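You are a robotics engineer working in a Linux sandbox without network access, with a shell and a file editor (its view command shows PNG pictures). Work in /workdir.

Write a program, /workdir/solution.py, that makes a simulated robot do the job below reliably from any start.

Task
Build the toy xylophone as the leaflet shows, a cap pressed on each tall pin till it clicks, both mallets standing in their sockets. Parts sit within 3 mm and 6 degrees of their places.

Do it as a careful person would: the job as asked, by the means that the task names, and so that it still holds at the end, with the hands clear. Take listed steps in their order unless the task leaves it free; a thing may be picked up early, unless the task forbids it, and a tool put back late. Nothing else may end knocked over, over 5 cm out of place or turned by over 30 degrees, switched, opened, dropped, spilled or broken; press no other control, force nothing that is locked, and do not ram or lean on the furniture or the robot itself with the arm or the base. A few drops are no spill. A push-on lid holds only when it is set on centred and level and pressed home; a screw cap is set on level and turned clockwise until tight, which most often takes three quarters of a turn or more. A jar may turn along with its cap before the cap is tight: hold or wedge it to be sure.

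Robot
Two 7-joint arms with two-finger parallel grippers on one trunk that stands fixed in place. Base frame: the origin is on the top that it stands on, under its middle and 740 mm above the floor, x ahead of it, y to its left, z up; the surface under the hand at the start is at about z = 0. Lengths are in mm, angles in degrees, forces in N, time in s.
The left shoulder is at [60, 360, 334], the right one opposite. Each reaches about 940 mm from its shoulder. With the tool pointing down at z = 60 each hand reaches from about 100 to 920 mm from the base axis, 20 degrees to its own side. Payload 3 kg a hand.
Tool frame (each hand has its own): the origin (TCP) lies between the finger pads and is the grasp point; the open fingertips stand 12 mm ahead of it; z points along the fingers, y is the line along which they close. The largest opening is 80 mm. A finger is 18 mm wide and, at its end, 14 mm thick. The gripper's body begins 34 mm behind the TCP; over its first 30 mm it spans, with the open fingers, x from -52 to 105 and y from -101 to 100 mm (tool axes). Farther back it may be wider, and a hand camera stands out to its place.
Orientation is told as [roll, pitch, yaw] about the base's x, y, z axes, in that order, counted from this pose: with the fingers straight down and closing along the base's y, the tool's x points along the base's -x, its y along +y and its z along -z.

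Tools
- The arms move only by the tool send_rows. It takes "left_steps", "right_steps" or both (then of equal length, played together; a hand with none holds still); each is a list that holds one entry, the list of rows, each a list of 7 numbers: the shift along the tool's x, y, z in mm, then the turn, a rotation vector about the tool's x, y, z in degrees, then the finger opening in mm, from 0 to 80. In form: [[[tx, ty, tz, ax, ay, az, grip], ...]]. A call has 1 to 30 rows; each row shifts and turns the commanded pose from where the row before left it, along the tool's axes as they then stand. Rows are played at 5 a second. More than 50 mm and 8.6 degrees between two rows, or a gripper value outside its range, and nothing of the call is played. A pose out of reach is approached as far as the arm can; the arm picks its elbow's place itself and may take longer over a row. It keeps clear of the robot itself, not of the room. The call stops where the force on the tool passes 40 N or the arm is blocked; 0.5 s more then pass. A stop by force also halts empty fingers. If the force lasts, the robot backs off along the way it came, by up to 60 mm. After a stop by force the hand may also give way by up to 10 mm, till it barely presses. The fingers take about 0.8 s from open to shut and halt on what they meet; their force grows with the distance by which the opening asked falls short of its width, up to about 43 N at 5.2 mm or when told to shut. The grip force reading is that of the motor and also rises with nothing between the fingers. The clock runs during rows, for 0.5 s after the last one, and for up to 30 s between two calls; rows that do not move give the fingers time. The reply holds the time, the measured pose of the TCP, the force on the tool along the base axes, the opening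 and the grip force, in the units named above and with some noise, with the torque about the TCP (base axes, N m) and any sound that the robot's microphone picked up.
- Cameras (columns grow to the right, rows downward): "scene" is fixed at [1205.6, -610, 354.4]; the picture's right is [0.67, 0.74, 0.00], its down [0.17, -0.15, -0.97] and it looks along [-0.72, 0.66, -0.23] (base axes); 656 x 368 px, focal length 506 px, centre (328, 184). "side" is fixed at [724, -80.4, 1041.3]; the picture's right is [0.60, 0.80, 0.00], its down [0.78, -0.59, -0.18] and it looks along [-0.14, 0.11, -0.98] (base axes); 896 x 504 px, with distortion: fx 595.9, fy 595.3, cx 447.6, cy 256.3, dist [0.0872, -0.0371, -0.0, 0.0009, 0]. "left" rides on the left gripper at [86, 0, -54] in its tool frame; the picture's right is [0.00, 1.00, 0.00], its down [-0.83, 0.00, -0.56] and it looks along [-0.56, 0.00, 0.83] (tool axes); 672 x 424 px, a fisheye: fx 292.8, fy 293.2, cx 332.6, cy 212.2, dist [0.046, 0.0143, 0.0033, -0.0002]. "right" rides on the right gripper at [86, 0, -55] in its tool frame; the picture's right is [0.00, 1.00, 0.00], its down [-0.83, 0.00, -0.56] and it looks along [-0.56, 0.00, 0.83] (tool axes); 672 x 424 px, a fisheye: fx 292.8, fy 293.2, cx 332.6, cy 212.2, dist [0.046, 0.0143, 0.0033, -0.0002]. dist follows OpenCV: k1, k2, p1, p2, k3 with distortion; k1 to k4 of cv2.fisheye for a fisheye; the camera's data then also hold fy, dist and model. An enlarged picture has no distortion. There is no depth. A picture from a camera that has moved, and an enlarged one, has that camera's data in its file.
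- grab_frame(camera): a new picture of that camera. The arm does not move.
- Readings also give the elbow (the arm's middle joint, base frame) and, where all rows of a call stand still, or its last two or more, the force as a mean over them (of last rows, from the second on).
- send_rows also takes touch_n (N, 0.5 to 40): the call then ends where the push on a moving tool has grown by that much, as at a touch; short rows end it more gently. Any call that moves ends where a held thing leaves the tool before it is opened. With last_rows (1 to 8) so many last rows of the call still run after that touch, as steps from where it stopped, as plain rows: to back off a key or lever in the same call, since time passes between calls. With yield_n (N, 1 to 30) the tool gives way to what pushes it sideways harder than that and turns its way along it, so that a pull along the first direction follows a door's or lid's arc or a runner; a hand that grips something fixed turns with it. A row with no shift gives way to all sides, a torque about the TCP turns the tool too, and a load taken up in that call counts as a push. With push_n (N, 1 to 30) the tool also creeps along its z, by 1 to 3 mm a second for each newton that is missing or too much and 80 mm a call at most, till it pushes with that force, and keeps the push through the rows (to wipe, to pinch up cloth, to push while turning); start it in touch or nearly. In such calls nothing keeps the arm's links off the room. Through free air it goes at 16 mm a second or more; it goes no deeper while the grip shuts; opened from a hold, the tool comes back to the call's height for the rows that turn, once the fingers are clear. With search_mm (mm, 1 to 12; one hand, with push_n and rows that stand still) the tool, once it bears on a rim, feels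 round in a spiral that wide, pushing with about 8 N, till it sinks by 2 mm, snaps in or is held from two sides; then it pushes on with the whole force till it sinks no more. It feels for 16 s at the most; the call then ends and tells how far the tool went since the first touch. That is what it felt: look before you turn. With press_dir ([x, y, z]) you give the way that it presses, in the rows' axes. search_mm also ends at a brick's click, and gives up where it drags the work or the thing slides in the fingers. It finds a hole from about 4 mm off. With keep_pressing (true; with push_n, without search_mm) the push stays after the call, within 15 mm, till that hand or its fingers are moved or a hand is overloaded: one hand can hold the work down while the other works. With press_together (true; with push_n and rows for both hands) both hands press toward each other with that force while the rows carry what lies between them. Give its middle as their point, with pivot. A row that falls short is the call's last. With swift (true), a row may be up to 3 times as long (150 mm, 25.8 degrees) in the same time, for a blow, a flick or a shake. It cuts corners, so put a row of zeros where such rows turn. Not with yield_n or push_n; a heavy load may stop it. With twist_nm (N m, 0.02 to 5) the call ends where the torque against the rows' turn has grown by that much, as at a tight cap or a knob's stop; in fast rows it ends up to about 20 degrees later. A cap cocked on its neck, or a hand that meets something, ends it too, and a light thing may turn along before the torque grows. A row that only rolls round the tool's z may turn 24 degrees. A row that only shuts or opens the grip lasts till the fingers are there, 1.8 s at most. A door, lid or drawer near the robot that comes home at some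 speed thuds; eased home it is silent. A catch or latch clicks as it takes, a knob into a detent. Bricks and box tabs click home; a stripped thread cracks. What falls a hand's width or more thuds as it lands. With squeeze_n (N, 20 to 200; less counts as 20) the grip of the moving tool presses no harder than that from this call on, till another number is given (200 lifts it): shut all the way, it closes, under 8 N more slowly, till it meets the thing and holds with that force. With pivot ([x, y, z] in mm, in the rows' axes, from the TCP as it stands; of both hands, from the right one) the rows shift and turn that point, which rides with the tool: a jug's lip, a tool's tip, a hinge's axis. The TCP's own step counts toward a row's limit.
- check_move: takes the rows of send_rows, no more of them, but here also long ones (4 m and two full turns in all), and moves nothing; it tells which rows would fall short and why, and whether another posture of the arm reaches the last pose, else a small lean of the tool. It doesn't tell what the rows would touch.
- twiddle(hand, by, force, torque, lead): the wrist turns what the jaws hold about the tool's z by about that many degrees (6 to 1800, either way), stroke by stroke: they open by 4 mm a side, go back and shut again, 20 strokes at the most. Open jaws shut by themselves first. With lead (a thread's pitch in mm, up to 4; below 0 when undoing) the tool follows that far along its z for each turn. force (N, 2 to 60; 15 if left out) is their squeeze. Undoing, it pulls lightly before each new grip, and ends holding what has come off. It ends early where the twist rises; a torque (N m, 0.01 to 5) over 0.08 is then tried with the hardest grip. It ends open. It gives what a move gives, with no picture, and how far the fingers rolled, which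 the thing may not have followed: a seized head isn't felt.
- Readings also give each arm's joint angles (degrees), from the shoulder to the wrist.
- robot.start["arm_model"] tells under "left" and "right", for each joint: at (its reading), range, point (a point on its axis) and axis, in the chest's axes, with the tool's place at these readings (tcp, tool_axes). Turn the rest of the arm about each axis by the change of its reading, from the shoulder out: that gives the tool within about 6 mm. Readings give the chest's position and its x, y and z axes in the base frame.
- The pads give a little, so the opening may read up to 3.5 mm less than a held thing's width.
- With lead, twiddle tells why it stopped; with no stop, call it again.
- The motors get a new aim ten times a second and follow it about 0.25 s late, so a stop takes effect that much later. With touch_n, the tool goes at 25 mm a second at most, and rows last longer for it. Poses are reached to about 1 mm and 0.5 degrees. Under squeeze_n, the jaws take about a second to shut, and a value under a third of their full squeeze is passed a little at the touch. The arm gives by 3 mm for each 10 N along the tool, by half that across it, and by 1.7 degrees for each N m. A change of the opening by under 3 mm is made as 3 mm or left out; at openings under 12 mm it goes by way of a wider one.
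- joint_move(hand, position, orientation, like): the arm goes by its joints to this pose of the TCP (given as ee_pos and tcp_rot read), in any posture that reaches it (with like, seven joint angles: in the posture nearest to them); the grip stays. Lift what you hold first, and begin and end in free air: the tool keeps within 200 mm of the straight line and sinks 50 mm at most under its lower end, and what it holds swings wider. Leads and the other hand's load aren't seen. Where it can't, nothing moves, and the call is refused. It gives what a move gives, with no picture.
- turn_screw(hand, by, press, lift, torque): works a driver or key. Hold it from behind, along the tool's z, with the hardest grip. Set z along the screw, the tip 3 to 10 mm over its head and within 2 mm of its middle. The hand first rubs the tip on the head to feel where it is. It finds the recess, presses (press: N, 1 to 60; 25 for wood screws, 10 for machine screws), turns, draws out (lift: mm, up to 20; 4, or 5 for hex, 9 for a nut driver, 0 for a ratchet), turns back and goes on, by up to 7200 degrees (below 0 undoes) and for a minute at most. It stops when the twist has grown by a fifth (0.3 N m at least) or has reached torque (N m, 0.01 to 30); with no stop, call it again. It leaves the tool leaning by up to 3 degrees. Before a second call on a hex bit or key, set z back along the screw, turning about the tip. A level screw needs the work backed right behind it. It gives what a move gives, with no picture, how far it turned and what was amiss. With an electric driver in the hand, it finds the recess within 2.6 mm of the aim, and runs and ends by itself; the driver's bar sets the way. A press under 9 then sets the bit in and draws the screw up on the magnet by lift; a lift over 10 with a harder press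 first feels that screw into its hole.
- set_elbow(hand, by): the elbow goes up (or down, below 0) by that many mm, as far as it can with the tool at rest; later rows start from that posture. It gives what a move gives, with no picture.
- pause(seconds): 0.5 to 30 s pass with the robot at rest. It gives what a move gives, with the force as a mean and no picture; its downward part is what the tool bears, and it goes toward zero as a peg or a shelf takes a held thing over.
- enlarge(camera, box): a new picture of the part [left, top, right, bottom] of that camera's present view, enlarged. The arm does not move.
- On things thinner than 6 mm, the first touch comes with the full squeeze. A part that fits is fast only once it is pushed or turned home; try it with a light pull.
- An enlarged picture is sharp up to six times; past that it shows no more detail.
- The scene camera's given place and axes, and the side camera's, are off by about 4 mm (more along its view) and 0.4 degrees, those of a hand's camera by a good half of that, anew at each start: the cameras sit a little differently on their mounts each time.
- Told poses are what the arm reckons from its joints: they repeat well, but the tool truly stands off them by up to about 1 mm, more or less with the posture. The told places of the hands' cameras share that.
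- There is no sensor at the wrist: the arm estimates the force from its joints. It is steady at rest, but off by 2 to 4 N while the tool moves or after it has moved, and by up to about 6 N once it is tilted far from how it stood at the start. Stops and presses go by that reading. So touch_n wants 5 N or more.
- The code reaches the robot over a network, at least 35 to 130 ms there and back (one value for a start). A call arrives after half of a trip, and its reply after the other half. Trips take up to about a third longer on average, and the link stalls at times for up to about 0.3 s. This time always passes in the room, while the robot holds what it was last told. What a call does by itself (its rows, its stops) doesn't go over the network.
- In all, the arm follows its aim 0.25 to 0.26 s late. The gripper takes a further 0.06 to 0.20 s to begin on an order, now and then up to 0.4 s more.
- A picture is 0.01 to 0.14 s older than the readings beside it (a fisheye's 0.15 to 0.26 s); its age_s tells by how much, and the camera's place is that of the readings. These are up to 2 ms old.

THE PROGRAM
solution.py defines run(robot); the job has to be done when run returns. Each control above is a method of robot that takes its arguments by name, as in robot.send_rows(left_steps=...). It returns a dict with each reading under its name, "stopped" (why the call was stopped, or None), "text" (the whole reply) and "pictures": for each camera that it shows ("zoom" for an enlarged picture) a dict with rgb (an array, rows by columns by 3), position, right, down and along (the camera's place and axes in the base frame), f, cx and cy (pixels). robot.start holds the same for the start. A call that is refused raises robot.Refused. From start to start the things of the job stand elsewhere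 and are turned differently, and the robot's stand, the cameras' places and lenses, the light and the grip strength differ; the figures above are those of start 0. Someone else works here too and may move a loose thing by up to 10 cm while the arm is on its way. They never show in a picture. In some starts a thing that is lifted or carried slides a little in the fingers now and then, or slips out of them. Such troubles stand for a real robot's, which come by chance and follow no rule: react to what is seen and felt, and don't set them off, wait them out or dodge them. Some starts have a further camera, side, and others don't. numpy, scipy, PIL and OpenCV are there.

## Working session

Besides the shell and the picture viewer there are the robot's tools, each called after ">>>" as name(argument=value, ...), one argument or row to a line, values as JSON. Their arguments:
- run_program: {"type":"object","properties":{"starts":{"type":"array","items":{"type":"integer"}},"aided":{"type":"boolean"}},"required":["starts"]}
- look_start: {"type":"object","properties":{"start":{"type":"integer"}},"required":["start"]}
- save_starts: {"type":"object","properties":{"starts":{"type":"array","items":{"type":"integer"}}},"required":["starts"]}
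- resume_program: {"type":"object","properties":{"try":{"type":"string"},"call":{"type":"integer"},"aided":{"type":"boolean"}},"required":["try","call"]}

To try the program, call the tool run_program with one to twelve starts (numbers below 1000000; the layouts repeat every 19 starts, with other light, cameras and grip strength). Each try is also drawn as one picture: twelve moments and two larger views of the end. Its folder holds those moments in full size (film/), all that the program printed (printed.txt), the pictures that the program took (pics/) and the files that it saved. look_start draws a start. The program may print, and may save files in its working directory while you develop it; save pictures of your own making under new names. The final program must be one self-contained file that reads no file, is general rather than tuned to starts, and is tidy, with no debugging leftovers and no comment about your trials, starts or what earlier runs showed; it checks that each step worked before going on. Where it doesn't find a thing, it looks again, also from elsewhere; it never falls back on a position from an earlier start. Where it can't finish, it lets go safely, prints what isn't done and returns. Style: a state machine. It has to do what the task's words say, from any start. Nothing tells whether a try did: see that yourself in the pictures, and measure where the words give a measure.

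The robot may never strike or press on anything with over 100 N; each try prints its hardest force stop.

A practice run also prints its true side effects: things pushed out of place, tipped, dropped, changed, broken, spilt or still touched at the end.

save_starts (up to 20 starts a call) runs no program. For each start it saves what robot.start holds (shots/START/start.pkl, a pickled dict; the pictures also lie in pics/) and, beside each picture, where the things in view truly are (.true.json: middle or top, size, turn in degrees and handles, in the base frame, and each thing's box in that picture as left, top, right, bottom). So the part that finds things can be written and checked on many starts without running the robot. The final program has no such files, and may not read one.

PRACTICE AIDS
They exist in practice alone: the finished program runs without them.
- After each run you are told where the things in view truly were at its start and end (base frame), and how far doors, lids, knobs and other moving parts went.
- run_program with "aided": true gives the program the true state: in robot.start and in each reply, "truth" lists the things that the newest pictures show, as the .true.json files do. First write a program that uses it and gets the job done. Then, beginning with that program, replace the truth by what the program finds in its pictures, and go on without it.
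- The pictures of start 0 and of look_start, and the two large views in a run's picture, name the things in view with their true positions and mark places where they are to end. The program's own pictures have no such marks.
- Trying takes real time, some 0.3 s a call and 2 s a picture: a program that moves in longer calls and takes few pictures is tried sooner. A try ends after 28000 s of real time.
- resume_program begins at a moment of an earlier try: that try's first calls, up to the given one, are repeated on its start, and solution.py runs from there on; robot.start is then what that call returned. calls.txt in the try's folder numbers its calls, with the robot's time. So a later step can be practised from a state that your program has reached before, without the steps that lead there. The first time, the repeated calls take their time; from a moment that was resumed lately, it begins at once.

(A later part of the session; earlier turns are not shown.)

```bash
cd /workdir; ls; wc -l src/*.py; cp -r src /tmp/src_bak3; cat dev/mk.sh; cat src/a_geometry.py src/b_kit.py
```

```text
dev
pics
runs
shots
solution.py
src
start0
v
  118 src/a_geometry.py
  107 src/b_kit.py
  288 src/c_vision.py
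  298 src/d_parts.py
  148 src/e_scene.py
  164 src/f_arm.py
  221 src/g_plan.py
  557 src/h_builder.py
 1901 total
#!/bin/bash
cd /workdir; cat src/*.py > dev/main.py
if [ "$1" = final ]; then cp dev/main.py solution.py; else cat dev/main.py dev/trace.py > solution.py; fi
python3 -c "import sys;sys.path.insert(0,'dev');import main"
"""Builds the toy xylophone: eight bars on their pins, a cap on each tall pin, two mallets in their sockets.

Lengths are in mm and angles in degrees. The parts are found with the hand cameras alone.
"""
import copy
import heapq
import itertools
from dataclasses import dataclass

import cv2
import numpy as np
from scipy.spatial import cKDTree
from scipy.spatial.transform import Rotation

# ---------------------------------------------------------------- geometry

UP = np.array([0.0, 0.0, 1.0])


def unit(v):
    v = np.asarray(v, float)
    return v / (np.linalg.norm(v, axis=-1, keepdims=True) + 1e-12)


def turn(x=0.0, y=0.0, z=0.0):
    """The rotation matrix of a rotation vector."""
    return cv2.Rodrigues(np.radians([x, y, z], dtype=float))[0]


def turn_of(matrix):
    """The rotation vector of a rotation matrix."""
    return Rotation.from_matrix(matrix).as_rotvec(degrees=True)


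def heading(v):
    return float(np.degrees(np.arctan2(v[1], v[0])))


def angle_between(a, b):
    return float(np.degrees(np.arccos(np.clip(unit(a) @ unit(b), -1, 1))))


def wrap(angle):
    return (angle + 180) % 360 - 180


class Pose:
    """A rigid placement. `a @ b` chains two of them, `a(points)` maps points out of its frame."""

    def __init__(self, p=(0, 0, 0), R=np.eye(3)):
        self.p, self.R = np.array(p, float), np.array(R, float)

    def __matmul__(self, other):
        return Pose(self(other.p), self.R @ other.R)

    def __call__(self, points):
        return np.asarray(points, float) @ self.R.T + self.p

    @property
    def inverse(self):
        return Pose(-self.p @ self.R, self.R.T)

    @property
    def yaw(self):
        return heading(self.R[:, 0])

    def nudged(self, x=0.0, y=0.0, z=0.0, rx=0.0, ry=0.0, rz=0.0):
        """Shifted along and turned about its own axes."""
        return self @ Pose((x, y, z), turn(rx, ry, rz))

    def raised(self, by):
        return Pose(self.p + by * UP, self.R)

    def distance(self, other):
        return float(np.linalg.norm(self.p - other.p))


def upright(x, y, z, yaw):
    return Pose((x, y, z), turn(z=yaw))


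def axes(x, z):
    """The rotation with this z axis and with its x axis as near to `x` as can be."""
    z = unit(z)
    y = unit(np.cross(z, x))
    return np.column_stack([np.cross(y, z), y, z])


def box(xs, ys, zs):
    return np.array(list(itertools.product(xs, ys, zs)), float)


def lathe(*rings, centre=(0, 0), sides=32):
    """Points on circles about the z axis, each given as (radius, height)."""
    t = np.linspace(0, 2 * np.pi, sides, endpoint=False)
    return np.vstack([np.column_stack([centre[0] + r * np.cos(t), centre[1] + r * np.sin(t), np.full(sides, z)])
                      for r, z in rings])


def steps(low, high, spacing):
    return np.linspace(low, high, int(np.ceil((high - low) / spacing)) + 1)


def box_gap(points, boxes):
    """The least distance of any point from any box; below 0 if one lies inside."""
    low, high = np.array(boxes, float).transpose(2, 0, 1)
    near = points[((points > low.min(0) - 30) & (points < high.max(0) + 30)).all(1)]
    outside = np.maximum(low - near[:, None], near[:, None] - high)
    gaps = np.linalg.norm(np.maximum(outside, 0), axis=-1) + np.minimum(outside.max(-1), 0)
    return float(gaps.min(initial=30))


def lowest(pose, boxes):
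    """The height of the lowest corner of boxes that are given in the axes of `pose`."""
    ranges = np.array(boxes, float) * pose.R[2][:, None]
    return float(pose.p[2] + ranges.min(2).sum(1).min())


# ---------------------------------------------------------------- the shapes of the kit

BARS = dict(red=150.0, orange=141.6, yellow=133.6, green=129.8, teal=122.6, blue=115.7, purple=109.2, pink=106.1)
BAR_WIDTH, BAR_HEIGHT, HOLE_RADIUS, HOLE_AT = 23.0, 10.0, 3.35, 0.276
CAP_RADIUS, CAP_HEIGHT, CAP_SEAT = 8.0, 15.0, 49.0
BALL_RADIUS, STICK_RADIUS, STICK_END, MALLET_SLOPE = 14.0, 6.0, 134.0, 3.4
PLATE_TOP, RAIL_TOP, TALL_PIN_TOP, SHORT_PIN_TOP, SLOT_PITCH = 12.0, 30.0, 51.0, 45.0, 37.0
SOCKETS, SOCKET_TOP = ((85.0, 72.2), (130.0, 72.2)), 37.0
LEAFLET_WIDTH, LEAFLET_HEIGHT, LEAFLET_SET_BACK = 426.0, 268.0, 143.0


MARK, ABOVE, BODY, BELOW, BOTTOM = range(5)


@dataclass
class Solid:
    """A convex piece of a thing and how it stands out in a picture. It hides pieces of later layers, unless it is a mark."""
    points: np.ndarray
    look: str
    layer: int = BODY

    def at(self, pose):
        return Solid(pose(self.points), self.look, self.layer)

    def faces(self, eye):
        """A mark lies on a thing's top or bottom and shows from that side only."""
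        return self.layer != MARK or np.sign(self.points[0, 2]) * unit(eye - self.points[0])[2] > 0.15


def pin_place(colour):
    """Where a bar's tall pin stands in the frame's axes; its short pin stands at minus that y."""
    return (list(BARS).index(colour) - 3.5) * SLOT_PITCH, HOLE_AT * BARS[colour]


def rail_solids():
    """The felt strips. The frame's origin is on the table; its x points to the short bars, its y to the sockets."""
    return [Solid(np.array([(x, side * (35.25 - 0.048 * x) + y, z)
                            for x, y, z in box((-146, 146), (-8, 8), (RAIL_TOP - 1.8, RAIL_TOP))]), "felt", BOTTOM)
            for side in (-1, 1)]


def bore_solid(number):
    return Solid(lathe((6.3, SOCKET_TOP - 1), centre=SOCKETS[number]), "hole", BOTTOM)


def pin_solids(colour, through_bar):
    """The tall and the short pin of a bar."""
    (x, y), foot = pin_place(colour), RAIL_TOP + BAR_HEIGHT * through_bar
    return [Solid(lathe((2.75, foot), (2.75, top - 3), (1.4, top), centre=(x, side * y), sides=16), "plain",
                  ABOVE if through_bar else BELOW)
            for side, top in ((1, TALL_PIN_TOP), (-1, SHORT_PIN_TOP))]


def frame_cloud():
    """Points on the upper side of the bare frame."""
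    plate = [(x, y, PLATE_TOP) for x in steps(-155, 155, 8) for y in steps(-85, 85, 12)]
    rails = [(x, side * (35.25 - 0.048 * x) + y, RAIL_TOP) for x in steps(-148, 148, 6) for y in (-8, 8) for side in (-1, 1)]
    pins = [pin.points[::4] for colour in BARS for pin in pin_solids(colour, False)]
    return np.vstack([plate, rails, *pins, *(lathe((10.5, SOCKET_TOP), centre=c, sides=12) for c in SOCKETS)])


def leaflet_cloud(spacing):
    """Origin in the middle of the lower edge, x towards the reader."""
    return np.array([(-LEAFLET_SET_BACK * z / LEAFLET_HEIGHT, y, z) for z in steps(0, LEAFLET_HEIGHT, spacing)
                     for y in steps(-LEAFLET_WIDTH / 2, LEAFLET_WIDTH / 2, spacing)])


def leaflet_solid():
    return Solid(leaflet_cloud(1000), "grey")


# ---------------------------------------------------------------- the shape of the hand

DOWN = turn(y=180)
FINGER_TIP, FINGER_HALF_WIDTH, FINGER_THICKNESS = 12.0, 9.0, 14.2
HAND_BOXES = [((-21, 21), (-100, 100), (-48, -35)), ((-32, 32), (-103, 103), (-110, -46)),
              ((-52, -30), (-19, 19), (-72, -34)), ((30, 110), (-22, 22), (-90, -47))]


def pointing_down(x, y, z, yaw):
    return Pose((x, y, z), turn(z=yaw) @ DOWN)


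def finger_boxes(opening):
    """The fingers as (x, y, z) ranges in the tool's axes, the two tips first."""
    return [((-half, half), sorted((side * opening / 2, side * (opening / 2 + thickness))), zs)
            for half, thickness, zs in ((FINGER_HALF_WIDTH, FINGER_THICKNESS, (0, FINGER_TIP)), (10, 17, (-8, 0)), (11, 27, (-36, -8)))
            for side in (-1, 1)]


def hand_solids(opening):
    """What the hand hides in a picture, in the tool's axes."""
    finger = np.vstack([box((-10, 10), (0, 15), (12.5, -6)), box((-12, 12), (2, 29), (-22, -40))]) + (0, opening / 2, 0)
    body = np.vstack([box(*ranges) for ranges in HAND_BOXES[:2]])
    return [Solid(points, "plain") for points in (finger, finger * (1, -1, 1), body)]


def fingertip_height(tool):
    return float(tool(box((-FINGER_HALF_WIDTH, FINGER_HALF_WIDTH), (0,), (FINGER_TIP,)))[:, 2].min())


def tool_over(x, tips, yaw, pitch):
    """A tool pose in a part's axes that has its lowest fingertip corner at the height `tips`."""
    tool = pointing_down(x, 0, 0, yaw).nudged(ry=pitch)
    return tool.raised(tips - fingertip_height(tool))
```

```bash
cd /workdir; cat src/c_vision.py src/d_parts.py
```

```text
# ---------------------------------------------------------------- vision

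PALETTE = dict(wood=(145, 113, 77), grey=(200, 189, 168), red=(160, 50, 44), orange=(187, 108, 46),
               yellow=(195, 161, 55), green=(84, 133, 70), teal=(46, 121, 106), blue=(55, 88, 133),
               purple=(117, 76, 132), pink=(193, 109, 127))
SHEEN = dict(wood=0.0, grey=0.0, red=0.25, orange=0.2, yellow=0.4, green=0.5, teal=0.4, blue=0.4, purple=0.4, pink=0.35)


def chroma(rgb):
    rgb = np.asarray(rgb, np.float32) + 2
    return rgb / rgb.sum(-1, keepdims=True)


def palette_shares(rgb):
    """How likely each colour of the palette is for each pixel. Sheen may have shifted a colour towards grey."""
    hues = chroma(list(PALETTE.values()))
    paling = (hues[1] - hues) * np.array(list(SHEEN.values()), np.float32)[:, None]
    tint, extent = chroma(rgb), (paling ** 2).sum(1)
    along = tint @ paling.T - (hues * paling).sum(1)
    paled = np.clip(along / (extent + 1e-9), 0, 1)
    near = (2 * tint @ hues.T - (hues ** 2).sum(1) + paled * (2 * along - paled * extent)) / (2 * 0.025 ** 2)
    near = np.exp(near - near.max(-1, keepdims=True))
    return near / near.sum(-1, keepdims=True)


def likeness(rgb, look, shares=None):
    """How well pixels, balanced on the table's wood, match a look: 0 to 1."""
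    shade = rgb.sum(-1) / sum(PALETTE["wood"])
    if look == "hole":
        return np.clip(-0.7 * np.log(shade + 0.02) + 0.4, 0, 3)
    shares = palette_shares(rgb) if shares is None else shares
    share = shares[..., list(PALETTE).index(look if look in PALETTE else "grey")]
    if look == "felt":
        return share * np.clip((1.0 - shade) / 0.25, 0, 1)
    if look == "white":
        return share * np.clip((shade - 0.4) / 0.3, 0, 1)
    return share


def balanced(rgb):
    """The picture scaled so that the table's wood takes its reference colour."""
    sample = rgb[::4, ::4].reshape(-1, 3).astype(np.float32)
    sample = sample[(sample.sum(1) > 100) & (sample.max(1) < 250)]
    tints, wood = chroma(sample), np.array(PALETTE["wood"], np.float32)
    for radius in (0.06, 0.04, 0.03, 0.02, 0.02):
        near = np.linalg.norm(tints - chroma(wood), axis=1) < radius
        if near.sum() > 200:
            wood = np.median(sample[near], axis=0)
    return rgb * (np.array(PALETTE["wood"], np.float32) / wood)


class View:
    """One picture of a hand's camera. `mount` corrects the camera's told place, in the camera's axes."""

    def __init__(self, picture, tool, opening, mount):
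        self.rgb, self.tool = balanced(picture["rgb"]), tool
        self.camera = Pose(picture["position"], np.column_stack([picture[k] for k in ("right", "down", "along")])) @ mount
        self.focal = np.array([picture["f"], picture.get("fy", picture["f"])])
        self.centre = np.array([picture["cx"], picture["cy"]]) - 0.5
        self.fisheye = picture["dist"] if picture.get("model") == "fisheye" else None
        rows, columns = np.indices(self.rgb.shape[:2])
        near_rim = np.hypot(columns - self.centre[0], rows - self.centre[1]) > self.focal[0]
        beyond_lens = near_rim & (picture["rgb"].max(-1) <= 8)
        self.clear = cv2.erode((~beyond_lens).astype(np.uint8), np.ones((7, 7), np.uint8), borderValue=0)
        self.clear = self.without([solid.at(tool) for solid in hand_solids(opening)])

    def project(self, q):
        """Pixels of points given in the camera's axes."""
        if self.fisheye is None:
            flat = q[..., :2] / np.maximum(q[..., 2:], 1)
        else:
            radius = np.linalg.norm(q[..., :2], axis=-1, keepdims=True) + 1e-9
            t = np.minimum(np.arctan2(radius, q[..., 2:]), 1.6)
            flat = q[..., :2] / radius * t * (1 + sum(k * t ** (2 * i + 2) for i, k in enumerate(self.fisheye)))
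        return np.clip(flat * self.focal + self.centre, -8000, 8000)

    def pixels(self, points):
        return self.project(self.camera.inverse(points))

    def paint(self, image, solid, value):
        polygon = np.round(self.pixels(outline(solid.points, self.camera.p, 4.0)[0])).astype(np.int32)
        cv2.fillPoly(image, [polygon], value)
        cv2.polylines(image, [polygon], True, value, 3)

    def without(self, solids):
        """The mask of usable pixels, less those that these solids cover."""
        mask = self.clear.copy()
        for solid in solids:
            self.paint(mask, solid, 0)
        return mask

    def ranking(self, solids, covers):
        """Numbers solids from front to back. Returns a picture of the foremost number at each pixel, and the numbers."""
        order = sorted(solids, key=lambda s: (s.layer, np.linalg.norm(s.points.mean(0) - self.camera.p)), reverse=True)
        ranks, foremost = {id(s): len(order) - i for i, s in enumerate(order)}, np.full(self.clear.shape, 255, np.uint8)
        for solid in order[1:]:
            if solid.layer != MARK:
                self.paint(foremost, solid, ranks[id(solid)])
        return foremost * self.without(covers), [ranks[id(s)] for s in solids]

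    def sees(self, points, mask=None):
        return sample(self.clear if mask is None else mask, self.pixels(points)[None], cv2.INTER_NEAREST)[0] > 0


def sample(image, pixels, how=cv2.INTER_LINEAR):
    return cv2.remap(image, pixels.astype(np.float32), None, how)


def outline(points, eye, spacing):
    """Points along the silhouette of a convex solid seen from `eye`, and the direction in which it runs there."""
    sight = unit(unit(points - eye).mean(0))
    local = (points - eye) @ axes((0.3, 0.5, 0.1), sight)
    flat = local[:, :2] / np.maximum(local[:, 2:], 1e-3)
    corners = points[cv2.convexHull((1000 * flat).astype(np.float32), returnPoints=False)[:, 0]]
    sides = np.roll(corners, -1, 0) - corners
    lengths = np.linalg.norm(sides, axis=1)
    ends = np.cumsum(lengths)
    along = steps(0, ends[-1], min(spacing, ends[-1] / 16))[:-1] + 0.01
    side = np.searchsorted(ends, along)
    direction = unit(sides[side])
    return corners[side] + direction * (along - ends[side] + lengths[side])[:, None], direction


@dataclass
class Edges:
    """Outline points of a thing in its own axes, with the edges that one picture shows near them."""
    view: View
    points: np.ndarray
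    normals: np.ndarray
    targets: np.ndarray
    scale: np.ndarray
    found: np.ndarray
    filled: np.ndarray

    def misfit(self, pose, mount):
        """How far, in mm, each point lies from its edge."""
        pixels = self.view.project(((self.view.camera @ mount).inverse @ pose)(self.points))
        return ((pixels - self.targets) * self.normals).sum(1) * self.scale

    def sides(self):
        """For each point, which of the four sides of the outline it lies on in the picture."""
        return np.round(np.arctan2(*self.normals.T) / (np.pi / 2)).astype(int) % 4


def find_edges(view, foremost, rank, solid, pose, span):
    """Looks up to `span` mm to either side of the solid's outline for a step from its look to another."""
    points, direction = outline(solid.points, pose.inverse(view.camera.p), 2.0)
    pixels = view.pixels(pose(points))
    normals = unit(view.pixels(pose(points + 0.2 * direction)) - pixels) @ np.array([[0, -1], [1, 0]])
    scale = np.linalg.norm(pose(points) - view.camera.p, axis=1) / view.focal[0]
    reach = int(np.ceil(2 * max(span / np.median(scale), 1.5)))
    offsets = np.arange(-reach - 5, reach + 6) / 2
    comb = pixels[:, None] + normals[:, None] * offsets[:, None]
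    usable = sample(foremost, comb, cv2.INTER_NEAREST) >= rank
    profile = cv2.GaussianBlur(sample(view.rgb, comb), (5, 3), 1.0, sigmaY=0.6)
    step = np.linalg.norm(profile[:, 6:-4] - profile[:, 4:-6], axis=-1) / (profile[:, 5:-5].sum(-1) + 100)
    score = step * (usable[:, :-10] & usable[:, 10:] & usable[:, 5:-5])
    alike = np.ones(usable.shape) if solid.look == "plain" else likeness(profile, solid.look)
    score = score * np.clip(0.15 + alike[:, :-10] - alike[:, 10:], 0, 0.75)
    best = (score * (1 - 0.4 * (offsets[5:-5] / offsets[-6]) ** 2)).argmax(1)
    rows, inner = np.arange(len(best)), np.clip(best, 1, 2 * reach - 1)
    before, peak, after = (step[rows, inner + i] for i in (-1, 0, 1))
    fine = np.clip(0.5 * (before - after) / np.minimum(before - 2 * peak + after, -1e-6), -1, 1)
    targets = pixels + normals * ((inner + fine - reach) / 2)[:, None]
    found = (best == inner) & (score[rows, best] > 0) & (peak > 0.01)
    seen = usable[:, reach:reach + 11].all(1)
    return Edges(view, points[seen], normals[seen], targets[seen], scale[seen], found[seen], alike[seen, reach])


@dataclass
class Fit:
    """A fitted pose. Of the `length` outline points in sight, a share `support` lies on edges and a share `fill`
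    has the right look on its inner side. `balance` is the support when each side of each piece counts the same."""
    pose: Pose
    mount: Pose
    length: int
    support: float = 0.0
    fill: float = 0.0
    balance: float = 0.0

    @property
    def quality(self):
        return self.support * min(1.0, self.fill + 0.3)

    @property
    def merit(self):
        return (self.support + 2 * self.balance) / 3

    @property
    def evidence(self):
        return self.quality * np.sqrt(self.length)


def fit(views, solids, pose, freedom, spans, covers=(), mount_freedom=(0,) * 6):
    """Moves a thing until its outline lies on the edges in the pictures, looking less far in each of `spans`.

    `freedom` tells how far it may be expected to shift along and turn about each of its axes. `covers` are other
    solids, in the base frame, that hide parts of it. With `mount_freedom` the camera's place is fitted too.
    """
    freedom = np.array([*freedom, *mount_freedom], float)
    basis = np.eye(12)[freedom > 0]
    stiffness = np.diag(freedom[freedom > 0] ** -2.0)
    rankings = [view.ranking([solid.at(pose) for solid in solids], covers) for view in views]
    x, edges = np.zeros(12), []

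    def placed(x):
        return pose.nudged(*x[:6]), Pose().nudged(*x[6:])

    def misfits(x):
        return np.concatenate([e.misfit(*placed(x)) for e in edges])

    for span in spans:
        now, mount = placed(x)
        edges = [find_edges(view, foremost, rank, solid, view.camera @ (view.camera @ mount).inverse @ now, span)
                 for view, (foremost, ranks) in zip(views, rankings) for solid, rank in zip(solids, ranks)
                 if solid.faces(pose.inverse(view.camera.p))]
        found, scale = (np.concatenate([getattr(e, name) for e in edges]) for name in ("found", "scale"))
        if found.sum() < 6:
            return Fit(pose, Pose(), len(found))
        misfit = misfits(x)
        slopes = np.column_stack([(misfits(x + 0.01 * b) - misfit) / 0.01 for b in basis])
        change = np.zeros(len(basis))
        for softness in (1.0, 0.5, 0.3, 0.2, 0.2):
            left = misfit + slopes @ change
            weight = found / (1 + (left / np.maximum(softness * span, 0.5 * scale)) ** 2) / (0.5 + scale) ** 2
            change -= np.linalg.solve(slopes.T @ (slopes * weight[:, None]) + stiffness,
                                      slopes.T @ (left * weight) + stiffness @ (basis @ x + change))
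        x = x + change @ basis
    on_edge = found & (np.abs(misfits(x)) < 0.3 + 0.7 * scale)
    filled = np.concatenate([e.filled for e in edges]) > 0.3
    sides = np.concatenate([4 * n + e.sides() for n, e in enumerate(edges)])
    counts = np.bincount(sides)
    balance = (np.bincount(sides, on_edge)[counts >= 3] / counts[counts >= 3]).sum() / max((counts >= 3).sum(), 1)
    return Fit(*placed(x), len(found), float(on_edge.mean()), float(filled.mean()), float(balance))


class Plan:
    """Views redrawn as seen from above, for a square of a level plane and a rim around it."""

    def __init__(self, views, centre, half, rim, height, cell, covers=()):
        self.cell, self.height, self.corner = cell, height, np.asarray(centre[:2], float) - half - rim
        xs, ys = np.meshgrid(*(c + np.arange(0, 2 * (half + rim), cell) for c in self.corner))
        self.inside = np.maximum(abs(xs - centre[0]), abs(ys - centre[1])) <= half
        pixels = [view.pixels(np.dstack([xs, ys, np.full(xs.shape, height)])) for view in views]
        self.rgb = np.array([sample(view.rgb, p) for view, p in zip(views, pixels)])
        seen = np.array([sample(view.without(covers), p, cv2.INTER_NEAREST) for view, p in zip(views, pixels)], np.float32)
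        self.weights, self.shares = seen / np.maximum(seen.sum(0), min(2, len(views))), palette_shares(self.rgb)

    def matches(self, patches, yaws, least, apart):
        """Poses in the square at which a pattern fits, best first.

        A patch is (look, polygons, weight) and adds its weight times the mean likeness inside its polygons.
        """
        maps = {look: (likeness(self.rgb, look, self.shares) * self.weights).sum(0, np.float32) for look in {p[0] for p in patches}}
        size = int(max(np.linalg.norm(polygon, axis=1).max() for p in patches for polygon in p[1]) / self.cell) + 2
        best, best_yaw = np.full(self.inside.shape, -np.inf, np.float32), np.zeros(self.inside.shape)
        for yaw in yaws:
            kernels = {look: 0 for look in maps}
            for look, polygons, weight in patches:
                stamp = np.zeros((2 * size + 1,) * 2, np.uint8)
                cv2.fillPoly(stamp, [np.round(8 * (polygon @ turn(z=yaw)[:2, :2].T / self.cell + size)).astype(np.int32)
                                     for polygon in polygons], 1, shift=3)
                kernels[look] = kernels[look] + stamp.astype(np.float32) * (weight / int(stamp.sum()))
            score = sum(cv2.filter2D(maps[look], -1, kernels[look], borderType=cv2.BORDER_CONSTANT) for look in maps)
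            best_yaw[score > best] = yaw
            best = np.maximum(best, score)
        found = []
        while best.max() > least and len(found) < 16:
            row, column = np.unravel_index(best.argmax(), best.shape)
            if self.inside[row, column]:
                place = self.corner + self.cell * np.array([column, row])
                found.append(upright(*place, self.height, best_yaw[row, column]))
            cv2.circle(best, (int(column), int(row)), int(apart / self.cell), -np.inf, -1)
        return found


def best_fit(fits):
    return max(fits, key=lambda f: f.evidence, default=None)


def rectangle(x0, x1, y0, y1):
    return np.array([(x0, y0), (x1, y0), (x1, y1), (x0, y1)], float)


def disc(radius):
    return lathe((radius, 0))[:, :2]


# ---------------------------------------------------------------- the parts

ON_TABLE, ANYHOW = (20, 20, 0, 0, 0, 20), (10, 10, 10, 20, 20, 20)
ON_RAILS = RAIL_TOP + BAR_HEIGHT / 2
LEAST_PITCH, MOST_PITCH, EDGE_LEAN = -25.0, 42.0, 28.0
RELAY_COST = 14.0


class Part:
    """A loose or seated part. A grip is the pose of the tool in the part's axes.

    Each kind tells its `solids` as pictures show them (and `details` that only close-ups show), a `cloud` of points
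    to keep clear of, its `grips` with what speaks against each, how it lies on the table, and how to find it there.
< truncated lines 302-314 >
..., other.examined = pose, False, False
        return other

    def covers(self):
        return [solid.at(self.pose) for solid in self.solids if solid.layer != MARK]

    def like(self, other):
        return self.name == other.name

    def release(self, grip):
        """Where the tool lets go to lay the part at the table's origin, and how the part will lie then."""
        rest = self.lying(0, 0, 0)
        return rest @ grip, rest

    def just_above_table(self, spin, grip):
        """The pose of a tool, turned by `spin`, that holds the part just above the table's origin."""
        tool = Pose(R=spin)
        held = tool @ grip.inverse
        low = min(held(self.solids[0].points)[:, 2].min(), lowest(tool, finger_boxes(self.width_at(grip))) - 1)
        return Pose((-held.p[0], -held.p[1], -low), spin)

    def offsets(self, view, seat):
        """How far the part is from its seat, or None if it is not seen there."""
        seen = fit([view], self.solids[:1], seat, (2, 2, 2, 0, 0, 0), (4, 2, 1))
        return seen.pose.p[None] - seat.p if seen.quality > 0.45 and seen.pose.distance(seat) < 6 else None

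    def find_in_hand(self, view, pose):
        """Fits a held part to a close-up. It may have slid or swung between the fingers since it was at `pose`."""
        solids, pinch = self.solids + self.details, view.tool.nudged(z=4)
        first = fit([view], solids, pose, self.in_hand, (2.5, 1.5, 0.8, 0.5))
        if first.merit > 0.94:
            return first
        starts = [pinch.nudged(x=shift, rx=roll, ry=lean) @ pinch.inverse @ pose for shift, roll, lean in self.slips]
        other = max((fit([view], solids, start, self.slipped, (4, 2.5, 1.5, 0.8, 0.5)) for start in starts), key=lambda f: f.merit)
        return other if other.merit > max(first.merit + 0.06, 0.65) else first


class Bar(Part):
    """Origin in the middle, x along the bar."""
    least_merit = 0.72
    on_table, in_hand, slipped = ON_TABLE, (8, 0.5, 2, 0.5, 8, 0.5), (8, 0.5, 4, 0.5, 6, 0.5)

    def __init__(self, colour, pose=None):
        super().__init__(pose)
        self.colour, self.name, self.half = colour, f"{colour} bar", BARS[colour] / 2
        self.holes = np.array([(side * HOLE_AT * BARS[colour], 0, BAR_HEIGHT / 2) for side in (-1, 1)])
        ys, zs = (-BAR_WIDTH / 2, BAR_WIDTH / 2), (-BAR_HEIGHT / 2, BAR_HEIGHT / 2)
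        self.solids = [Solid(box((-self.half, self.half), ys, zs), colour),
                       *(Solid(lathe((HOLE_RADIUS, 0)) + hole, "hole", MARK) for hole in self.holes)]
        self.cloud = np.vstack([box(steps(-self.half, self.half, 5), (*ys, 0), zs[1:]),
                                box(steps(-self.half, self.half, 10), ys, zs[:1])])
        self.marks = box(np.linspace(-0.9, 0.9, 6) * self.half, (0,), zs[1:])

    def grips(self):
        """Upright or slightly leaning anywhere along the bar; leaning far only outwards, near an end."""
        alongs = (0, -12, 12, -25, 25, 12 - self.half, self.half - 12)
        holds = list(itertools.product(alongs, (0, -10, 10, -20, 20), (7, 4.5), (0, 180)))
        holds += [(along, pitch, 6, 180 * (along < 0)) for along in alongs[3:] for pitch in (30, 37)]
        roll = min((0, 90, -90), key=lambda roll: angle_between(self.pose.nudged(rx=roll).R[:, 2], UP))
        top = (BAR_WIDTH if roll else BAR_HEIGHT) / 2
        return [(Pose(R=turn(x=roll)) @ tool_over(along, top - depth - abs(pitch) / 15, yaw, pitch),
                 (along / 18) ** 2 + (pitch / 7) ** 2 + 1.5 * (7 - depth)) for along, pitch, depth, yaw in holds]

    def width_at(self, grip):
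        return BAR_HEIGHT if abs(grip.R[2, 1]) > 0.7 else BAR_WIDTH

    def release(self, grip):
        """A bar that is held on its edge is let go leaning so far that it falls flat."""
        if self.width_at(grip) == BAR_WIDTH:
            return super().release(grip)
        leaning = turn(x=(EDGE_LEAN - 90) * np.sign(grip.R[1, 2]))
        return self.just_above_table(leaning @ grip.R, grip), self.lying(0, 0, 0)

    def lying(self, x, y, yaw):
        return upright(x, y, BAR_HEIGHT / 2, yaw)

    def offsets(self, view, seat):
        """How far each hole is from where it belongs, or None if the bar is not seen on its pins."""
        starts = [seat, seat.raised(4), seat.nudged(z=3, ry=4), seat.nudged(z=3, ry=-4)]
        fits = [fit([view], self.solids[:1], start, (3, 3, 3, 1, 3, 2), (3, 1.5, 1)) for start in starts]
        best = max(fits, key=lambda f: f.support + 0.05 * (f is fits[0]))
        offsets = best.pose(self.holes) - seat(self.holes)
        return offsets if best.quality > 0.5 and np.abs(offsets[:, :2]).max() < 2.5 else None

    def matches(self, plan):
        beside = [rectangle(-self.half, self.half, y - 3, y + 3) for y in (-24, 24)]
        ends = [rectangle(x - 4, x + 4, -10, 10) for x in (-self.half - 10, self.half + 10)]
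        patches = [(self.colour, [rectangle(-self.half, self.half, -10, 10)], 1.0),
                   (self.colour, beside, -0.6), (self.colour, ends, -0.3)]
        return plan.matches(patches, range(0, 180, 5), 0.3, 40)[:2]

    def find(self, view, plan, covers):
        best = best_fit(fit([view], self.solids, self.lying(*pose.p[:2], pose.yaw), ON_TABLE, (8, 5, 3, 2, 1), covers)
                        for pose in self.matches(plan))
        sure = best and best.quality > 0.5 and best.merit > 0.6 and best.length > 100
        return [self.at(best.pose)] if sure else []

    def locate(self, views, near, covers):
        starts = [near.raised(-BAR_HEIGHT / 2).nudged(ry=pitch).nudged(rx=roll)
                  for pitch, roll in itertools.product((0, -12, 12, -25, 25), (0, -35, 35, 90))]
        best = best_fit(fit(views, self.solids[:1], start, ANYHOW, (8, 5, 3), covers) for start in starts)
        best = fit(views, self.solids[:1], best.pose, ANYHOW, (3, 1.5, 1), covers)
        if best.pose.p[2] < BAR_HEIGHT / 2 + 1.3:
            best.pose = self.lying(*best.pose.p[:2], best.pose.yaw)
        return best if best.quality > 0.5 and best.length > 200 else None


class Cap(Part):
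    """Origin in the middle, z out of the closed top."""
    name, least_merit = "cap", 0.68
    on_table, in_hand, slipped = (9, 9, 0, 0, 0, 0), (3, 0.3, 0.3, 0, 0.7, 0), (3, 1, 3, 0, 4, 0)
    solids = [Solid(lathe((6.5, -7.5), (7.9, -6.0), (CAP_RADIUS, 0), (CAP_RADIUS, 5.0), (5.5, 7.5)), "white")]
    details = [Solid(lathe(ring), "plain", MARK) for ring in ((5.5, 7.5), (6.5, -7.5), (3.7, -7.5))]
    cloud = lathe((CAP_RADIUS, -6.5), (CAP_RADIUS, 6.0), (3.0, 7.5), sides=12)
    marks = lathe((3.0, 5.0), sides=4)

    def grips(self):
        """A toppled cap is best taken at a slant, so that it can be set down slanting the other way."""
        axis = self.pose.R[:, 2]
        level, tilt = upright(*self.pose.p, heading(axis)), angle_between(axis, UP)
        yaws = range(0, 360, 15) if abs(tilt - 90) > 78 else (0, 90, 180, 270) if abs(tilt - 90) < 15 else (0, 180)
        pitches = (0, -15, 15) if tilt < 12 else (0, -15, 20, LEAST_PITCH, MOST_PITCH)
        grips = []
        for pitch, tips, shift, yaw in itertools.product(pitches, (3.5, 7) if tilt < 12 else (2, 6), (0, -4, 4), yaws):
            grip = self.pose.inverse @ level @ tool_over(0, tips - CAP_HEIGHT / 2, yaw, pitch).nudged(x=shift)
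            slant = (pitch / 5) ** 2 if tilt < 12 else RELAY_COST * round(self.put_tilt(grip) / 60)
            grips.append((grip, slant + tips - 2 + abs(shift)))
        return grips

    def width_at(self, grip):
        return 2 * CAP_RADIUS

    @staticmethod
    def put_pitch(grip):
        """The tool's pitch for setting the cap down, upright if it gets near enough to that, else on its side."""
        across, along, down = grip.R[2]
        lean = np.degrees(np.arctan2(across, -down))
        if not LEAST_PITCH - 26 < lean < MOST_PITCH + 26:
            lean -= 90 * np.sign(lean)
        return float(np.clip(lean, LEAST_PITCH, MOST_PITCH)) if abs(along) < 0.5 else 0.0

    def put_tilt(self, grip):
        """How far from upright the cap is when it is set down."""
        return angle_between(DOWN @ turn(y=self.put_pitch(grip)) @ grip.R[2], UP)

    def release(self, grip):
        tool = self.just_above_table(DOWN @ turn(y=self.put_pitch(grip)), grip)
        on_side = Pose((0, 0, CAP_RADIUS), axes(UP, tool.R @ grip.R[2] * (1, 1, 0)))
        return tool, self.lying(0, 0, 0) if self.put_tilt(grip) < 30 else on_side

    def lying(self, x, y, yaw):
        return upright(x, y, CAP_HEIGHT / 2, yaw)

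    @staticmethod
    def matches(plan):
        ring = [disc(22), disc(15)]
        around = ("felt", ring, 1.5) if plan.height > 20 else ("wood", ring, 0.3)
        return plan.matches([("white", [disc(7)], 1.0), ("grey", ring, -1.5), around], [0], 0.55, 15)

    def find(self, view, plan, covers):
        fits = [fit([view], self.solids, self.lying(*pose.p[:2], 0), self.on_table, (4, 2, 1), covers) for pose in self.matches(plan)]
        return [self.at(f.pose) for f in fits if f.support > 0.35 and f.fill > 0.25 and f.length > 25]

    def locate(self, views, near, covers):
        blob = fit(views, self.solids, near, (9, 9, 9, 0, 0, 0), (6, 4, 2), covers)
        turns = [(0, 0), (0, 180), *((yaw, 90) for yaw in range(0, 360, 30))]
        fits = [fit(views, self.solids + self.details, blob.pose.nudged(rz=yaw).nudged(ry=tilt), (2, 2, 2, 20, 20, 0),
                    (2, 1.5, 1, 0.6), covers) for yaw, tilt in turns]
        best = max(fits, key=lambda f: f.merit)
        if angle_between(best.pose.R[:, 2], UP) < 8:
            best.pose = Pose(best.pose.p)
        return best if best.support > 0.4 and best.fill > 0.25 and best.length > 50 else None


class Mallet(Part):
    """Origin in the middle of the ball, x along the stick."""
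    name, least_merit = "mallet", 0.5
    on_table, in_hand, slipped = (3, 3, 0, 0, 0, 2.5), (1, 1, 1, 0, 4, 4), (3, 1, 3, 0, 4, 3)
    slips = list(itertools.product((0,), (0, -4, 4), (0, -4, 4, -8, 8, -13, 13, -19, 19)))
    ball = Solid(lathe(*[(BALL_RADIUS * np.sin(t), BALL_RADIUS * np.cos(t)) for t in steps(0, np.pi, 0.13)], sides=48), "red")
    stick = Solid(lathe((STICK_RADIUS, BALL_RADIUS), (STICK_RADIUS, STICK_END - 1.5), (STICK_RADIUS - 1.5, STICK_END))
                  @ turn(y=90).T, "plain")
    solids = [ball, stick]
    cloud = np.vstack([ball.points[::11], lathe(*[(STICK_RADIUS, x) for x in steps(16, STICK_END, 8)], sides=8) @ turn(y=90).T])
    marks = lathe((5.0, 5.0), sides=4)
    by_ball, tipped = Pose((-2, 0, 0), turn(y=90)), tool_over(0, -11, 180, 30)

    def grips(self):
        """By the stick, or by the ball where no hand gets at the stick."""
        fall = np.sin(np.radians(MALLET_SLOPE))
        by_stick = [(tool_over(along, max(along * fall - 12, -7.5), yaw, pitch), ((along - 82) / 15) ** 2 + (pitch / 7) ** 2)
                    for along in (82, 72, 92, 65, 102, 50, 35, 120) for pitch in (0, -10, 10, -20, 20) for yaw in (180, 0)]
        return by_stick + [(tool_over(0, -11, flip + yaw, pitch), 15 + (yaw / 15) ** 2 + (pitch / 10) ** 2)
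                           for flip in (0, 180) for yaw in (0, -15, 15, -30, 30) for pitch in (0, -15, 15, -22, -30, 30)]

    def release(self, grip):
        return super().release(self.tipped if self.hangs(grip) else grip)

    @staticmethod
    def hangs(grip):
        """Whether the stick runs along the fingers."""
        return angle_between(grip.R[:, 2], (1, 0, 0)) < 45

    def width_at(self, grip):
        return 2 * (BALL_RADIUS if grip.p[0] < BALL_RADIUS else STICK_RADIUS)

    def lying(self, x, y, yaw):
        return upright(x, y, BALL_RADIUS, yaw).nudged(ry=MALLET_SLOPE)

    @staticmethod
    def matches(plan):
        return plan.matches([("red", [disc(12)], 1.0), ("red", [disc(27), disc(21)], -2.0)], [0], 0.5, 30)[:4]

    def find(self, view, plan, covers):
        found = []
        for pose in self.matches(plan):
            ball = fit([view], [self.ball], upright(*pose.p[:2], BALL_RADIUS, 0), (9, 9, 0, 0, 0, 0), (6, 3, 1.5), covers)
            if ball.quality > 0.4 and ball.length > 30:
                start = self.with_stick([view], ball.pose.p, [MALLET_SLOPE], covers)
                found.append(fit([view], self.solids, start, self.on_table, (3, 1.5, 1), covers))
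        return [self.at(f.pose) for f in found if f.quality > 0.55]

    def locate(self, views, near, covers):
        ball = fit(views, [self.ball], near, (9, 9, 9, 0, 0, 0), (6, 3, 1.5), covers)
        if ball.quality < 0.4 or ball.length < 60:
            return None
        steepest = np.degrees(np.arctan2(ball.pose.p[2] - STICK_RADIUS, STICK_END))
        start = self.with_stick(views, ball.pose.p, steps(-30, steepest, 5), covers)
        best = fit(views, self.solids, start, (2, 2, 2, 0, 4, 4), (4, 3, 1.5, 1), covers)
        return best if best.quality > 0.5 else None

    def with_stick(self, views, ball, slopes, covers):
        """The pose of a mallet with this ball whose stick shows best."""
        poses = [upright(*ball, yaw).nudged(ry=slope) for slope in slopes for yaw in np.arange(0, 360, 1.5)]
        return poses[sum(self.stick_scores(view, poses, covers) for view in views).argmax()]

    @staticmethod
    def stick_scores(view, poses, covers):
        """How well two long edges show for each pose, a stick's width apart, with lit wood between them."""
        grid = box(steps(25, STICK_END - 5, 3), np.arange(-10, 11), (0,))
        pixels = view.pixels(np.array([pose(grid) for pose in poses]))
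        rgb = sample(view.rgb, pixels).reshape(len(poses), -1, 21, 3)
        seen = sample(view.without(covers), pixels, cv2.INTER_NEAREST).reshape(rgb.shape[:3]).min(2)
        core = rgb[:, :, 7:14].mean(2)
        shade = np.log(rgb.sum(-1) + 20) * (seen * (likeness(core, "wood") + likeness(core, "yellow")))[..., None]
        score = 0
        for stretch in np.array_split(shade, 3, axis=1):
            slope = np.abs(np.median(stretch[..., 2:] - stretch[..., :-2], axis=1))
            lit = np.median(stretch[..., 8:13].mean(-1) - stretch[..., [1, 2, 18, 19]].mean(-1), axis=1)
            score = score + (slope[:, :7].max(1) * slope[:, -7:].max(1)) ** 0.25 * np.clip(1 + 3 * lit, 0.3, 1.3)
        return score


@dataclass(eq=False)
class Step:
    """One part of the leaflet and its seat in the frame's axes."""
    part: Part
    seat: Pose
    words: str
    placed: bool = False
    done: bool = False
    troubles: int = 0
    set_downs: int = 0


def leaflet_steps():
    bars = [Step(Bar(c), upright(pin_place(c)[0], 0, ON_RAILS, 90), f"the {c} bar on its pins") for c in BARS]
    caps = [Step(Cap(), Pose((*pin_place(c), CAP_SEAT)), f"a cap on the {c} bar's tall pin") for c in BARS]
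    mallets = [Step(Mallet(), Pose((*socket, PLATE_TOP + STICK_END), turn(y=90)), f"a mallet in socket {number}")
               for number, socket in enumerate(SOCKETS, 1)]
    return bars + caps + mallets
```

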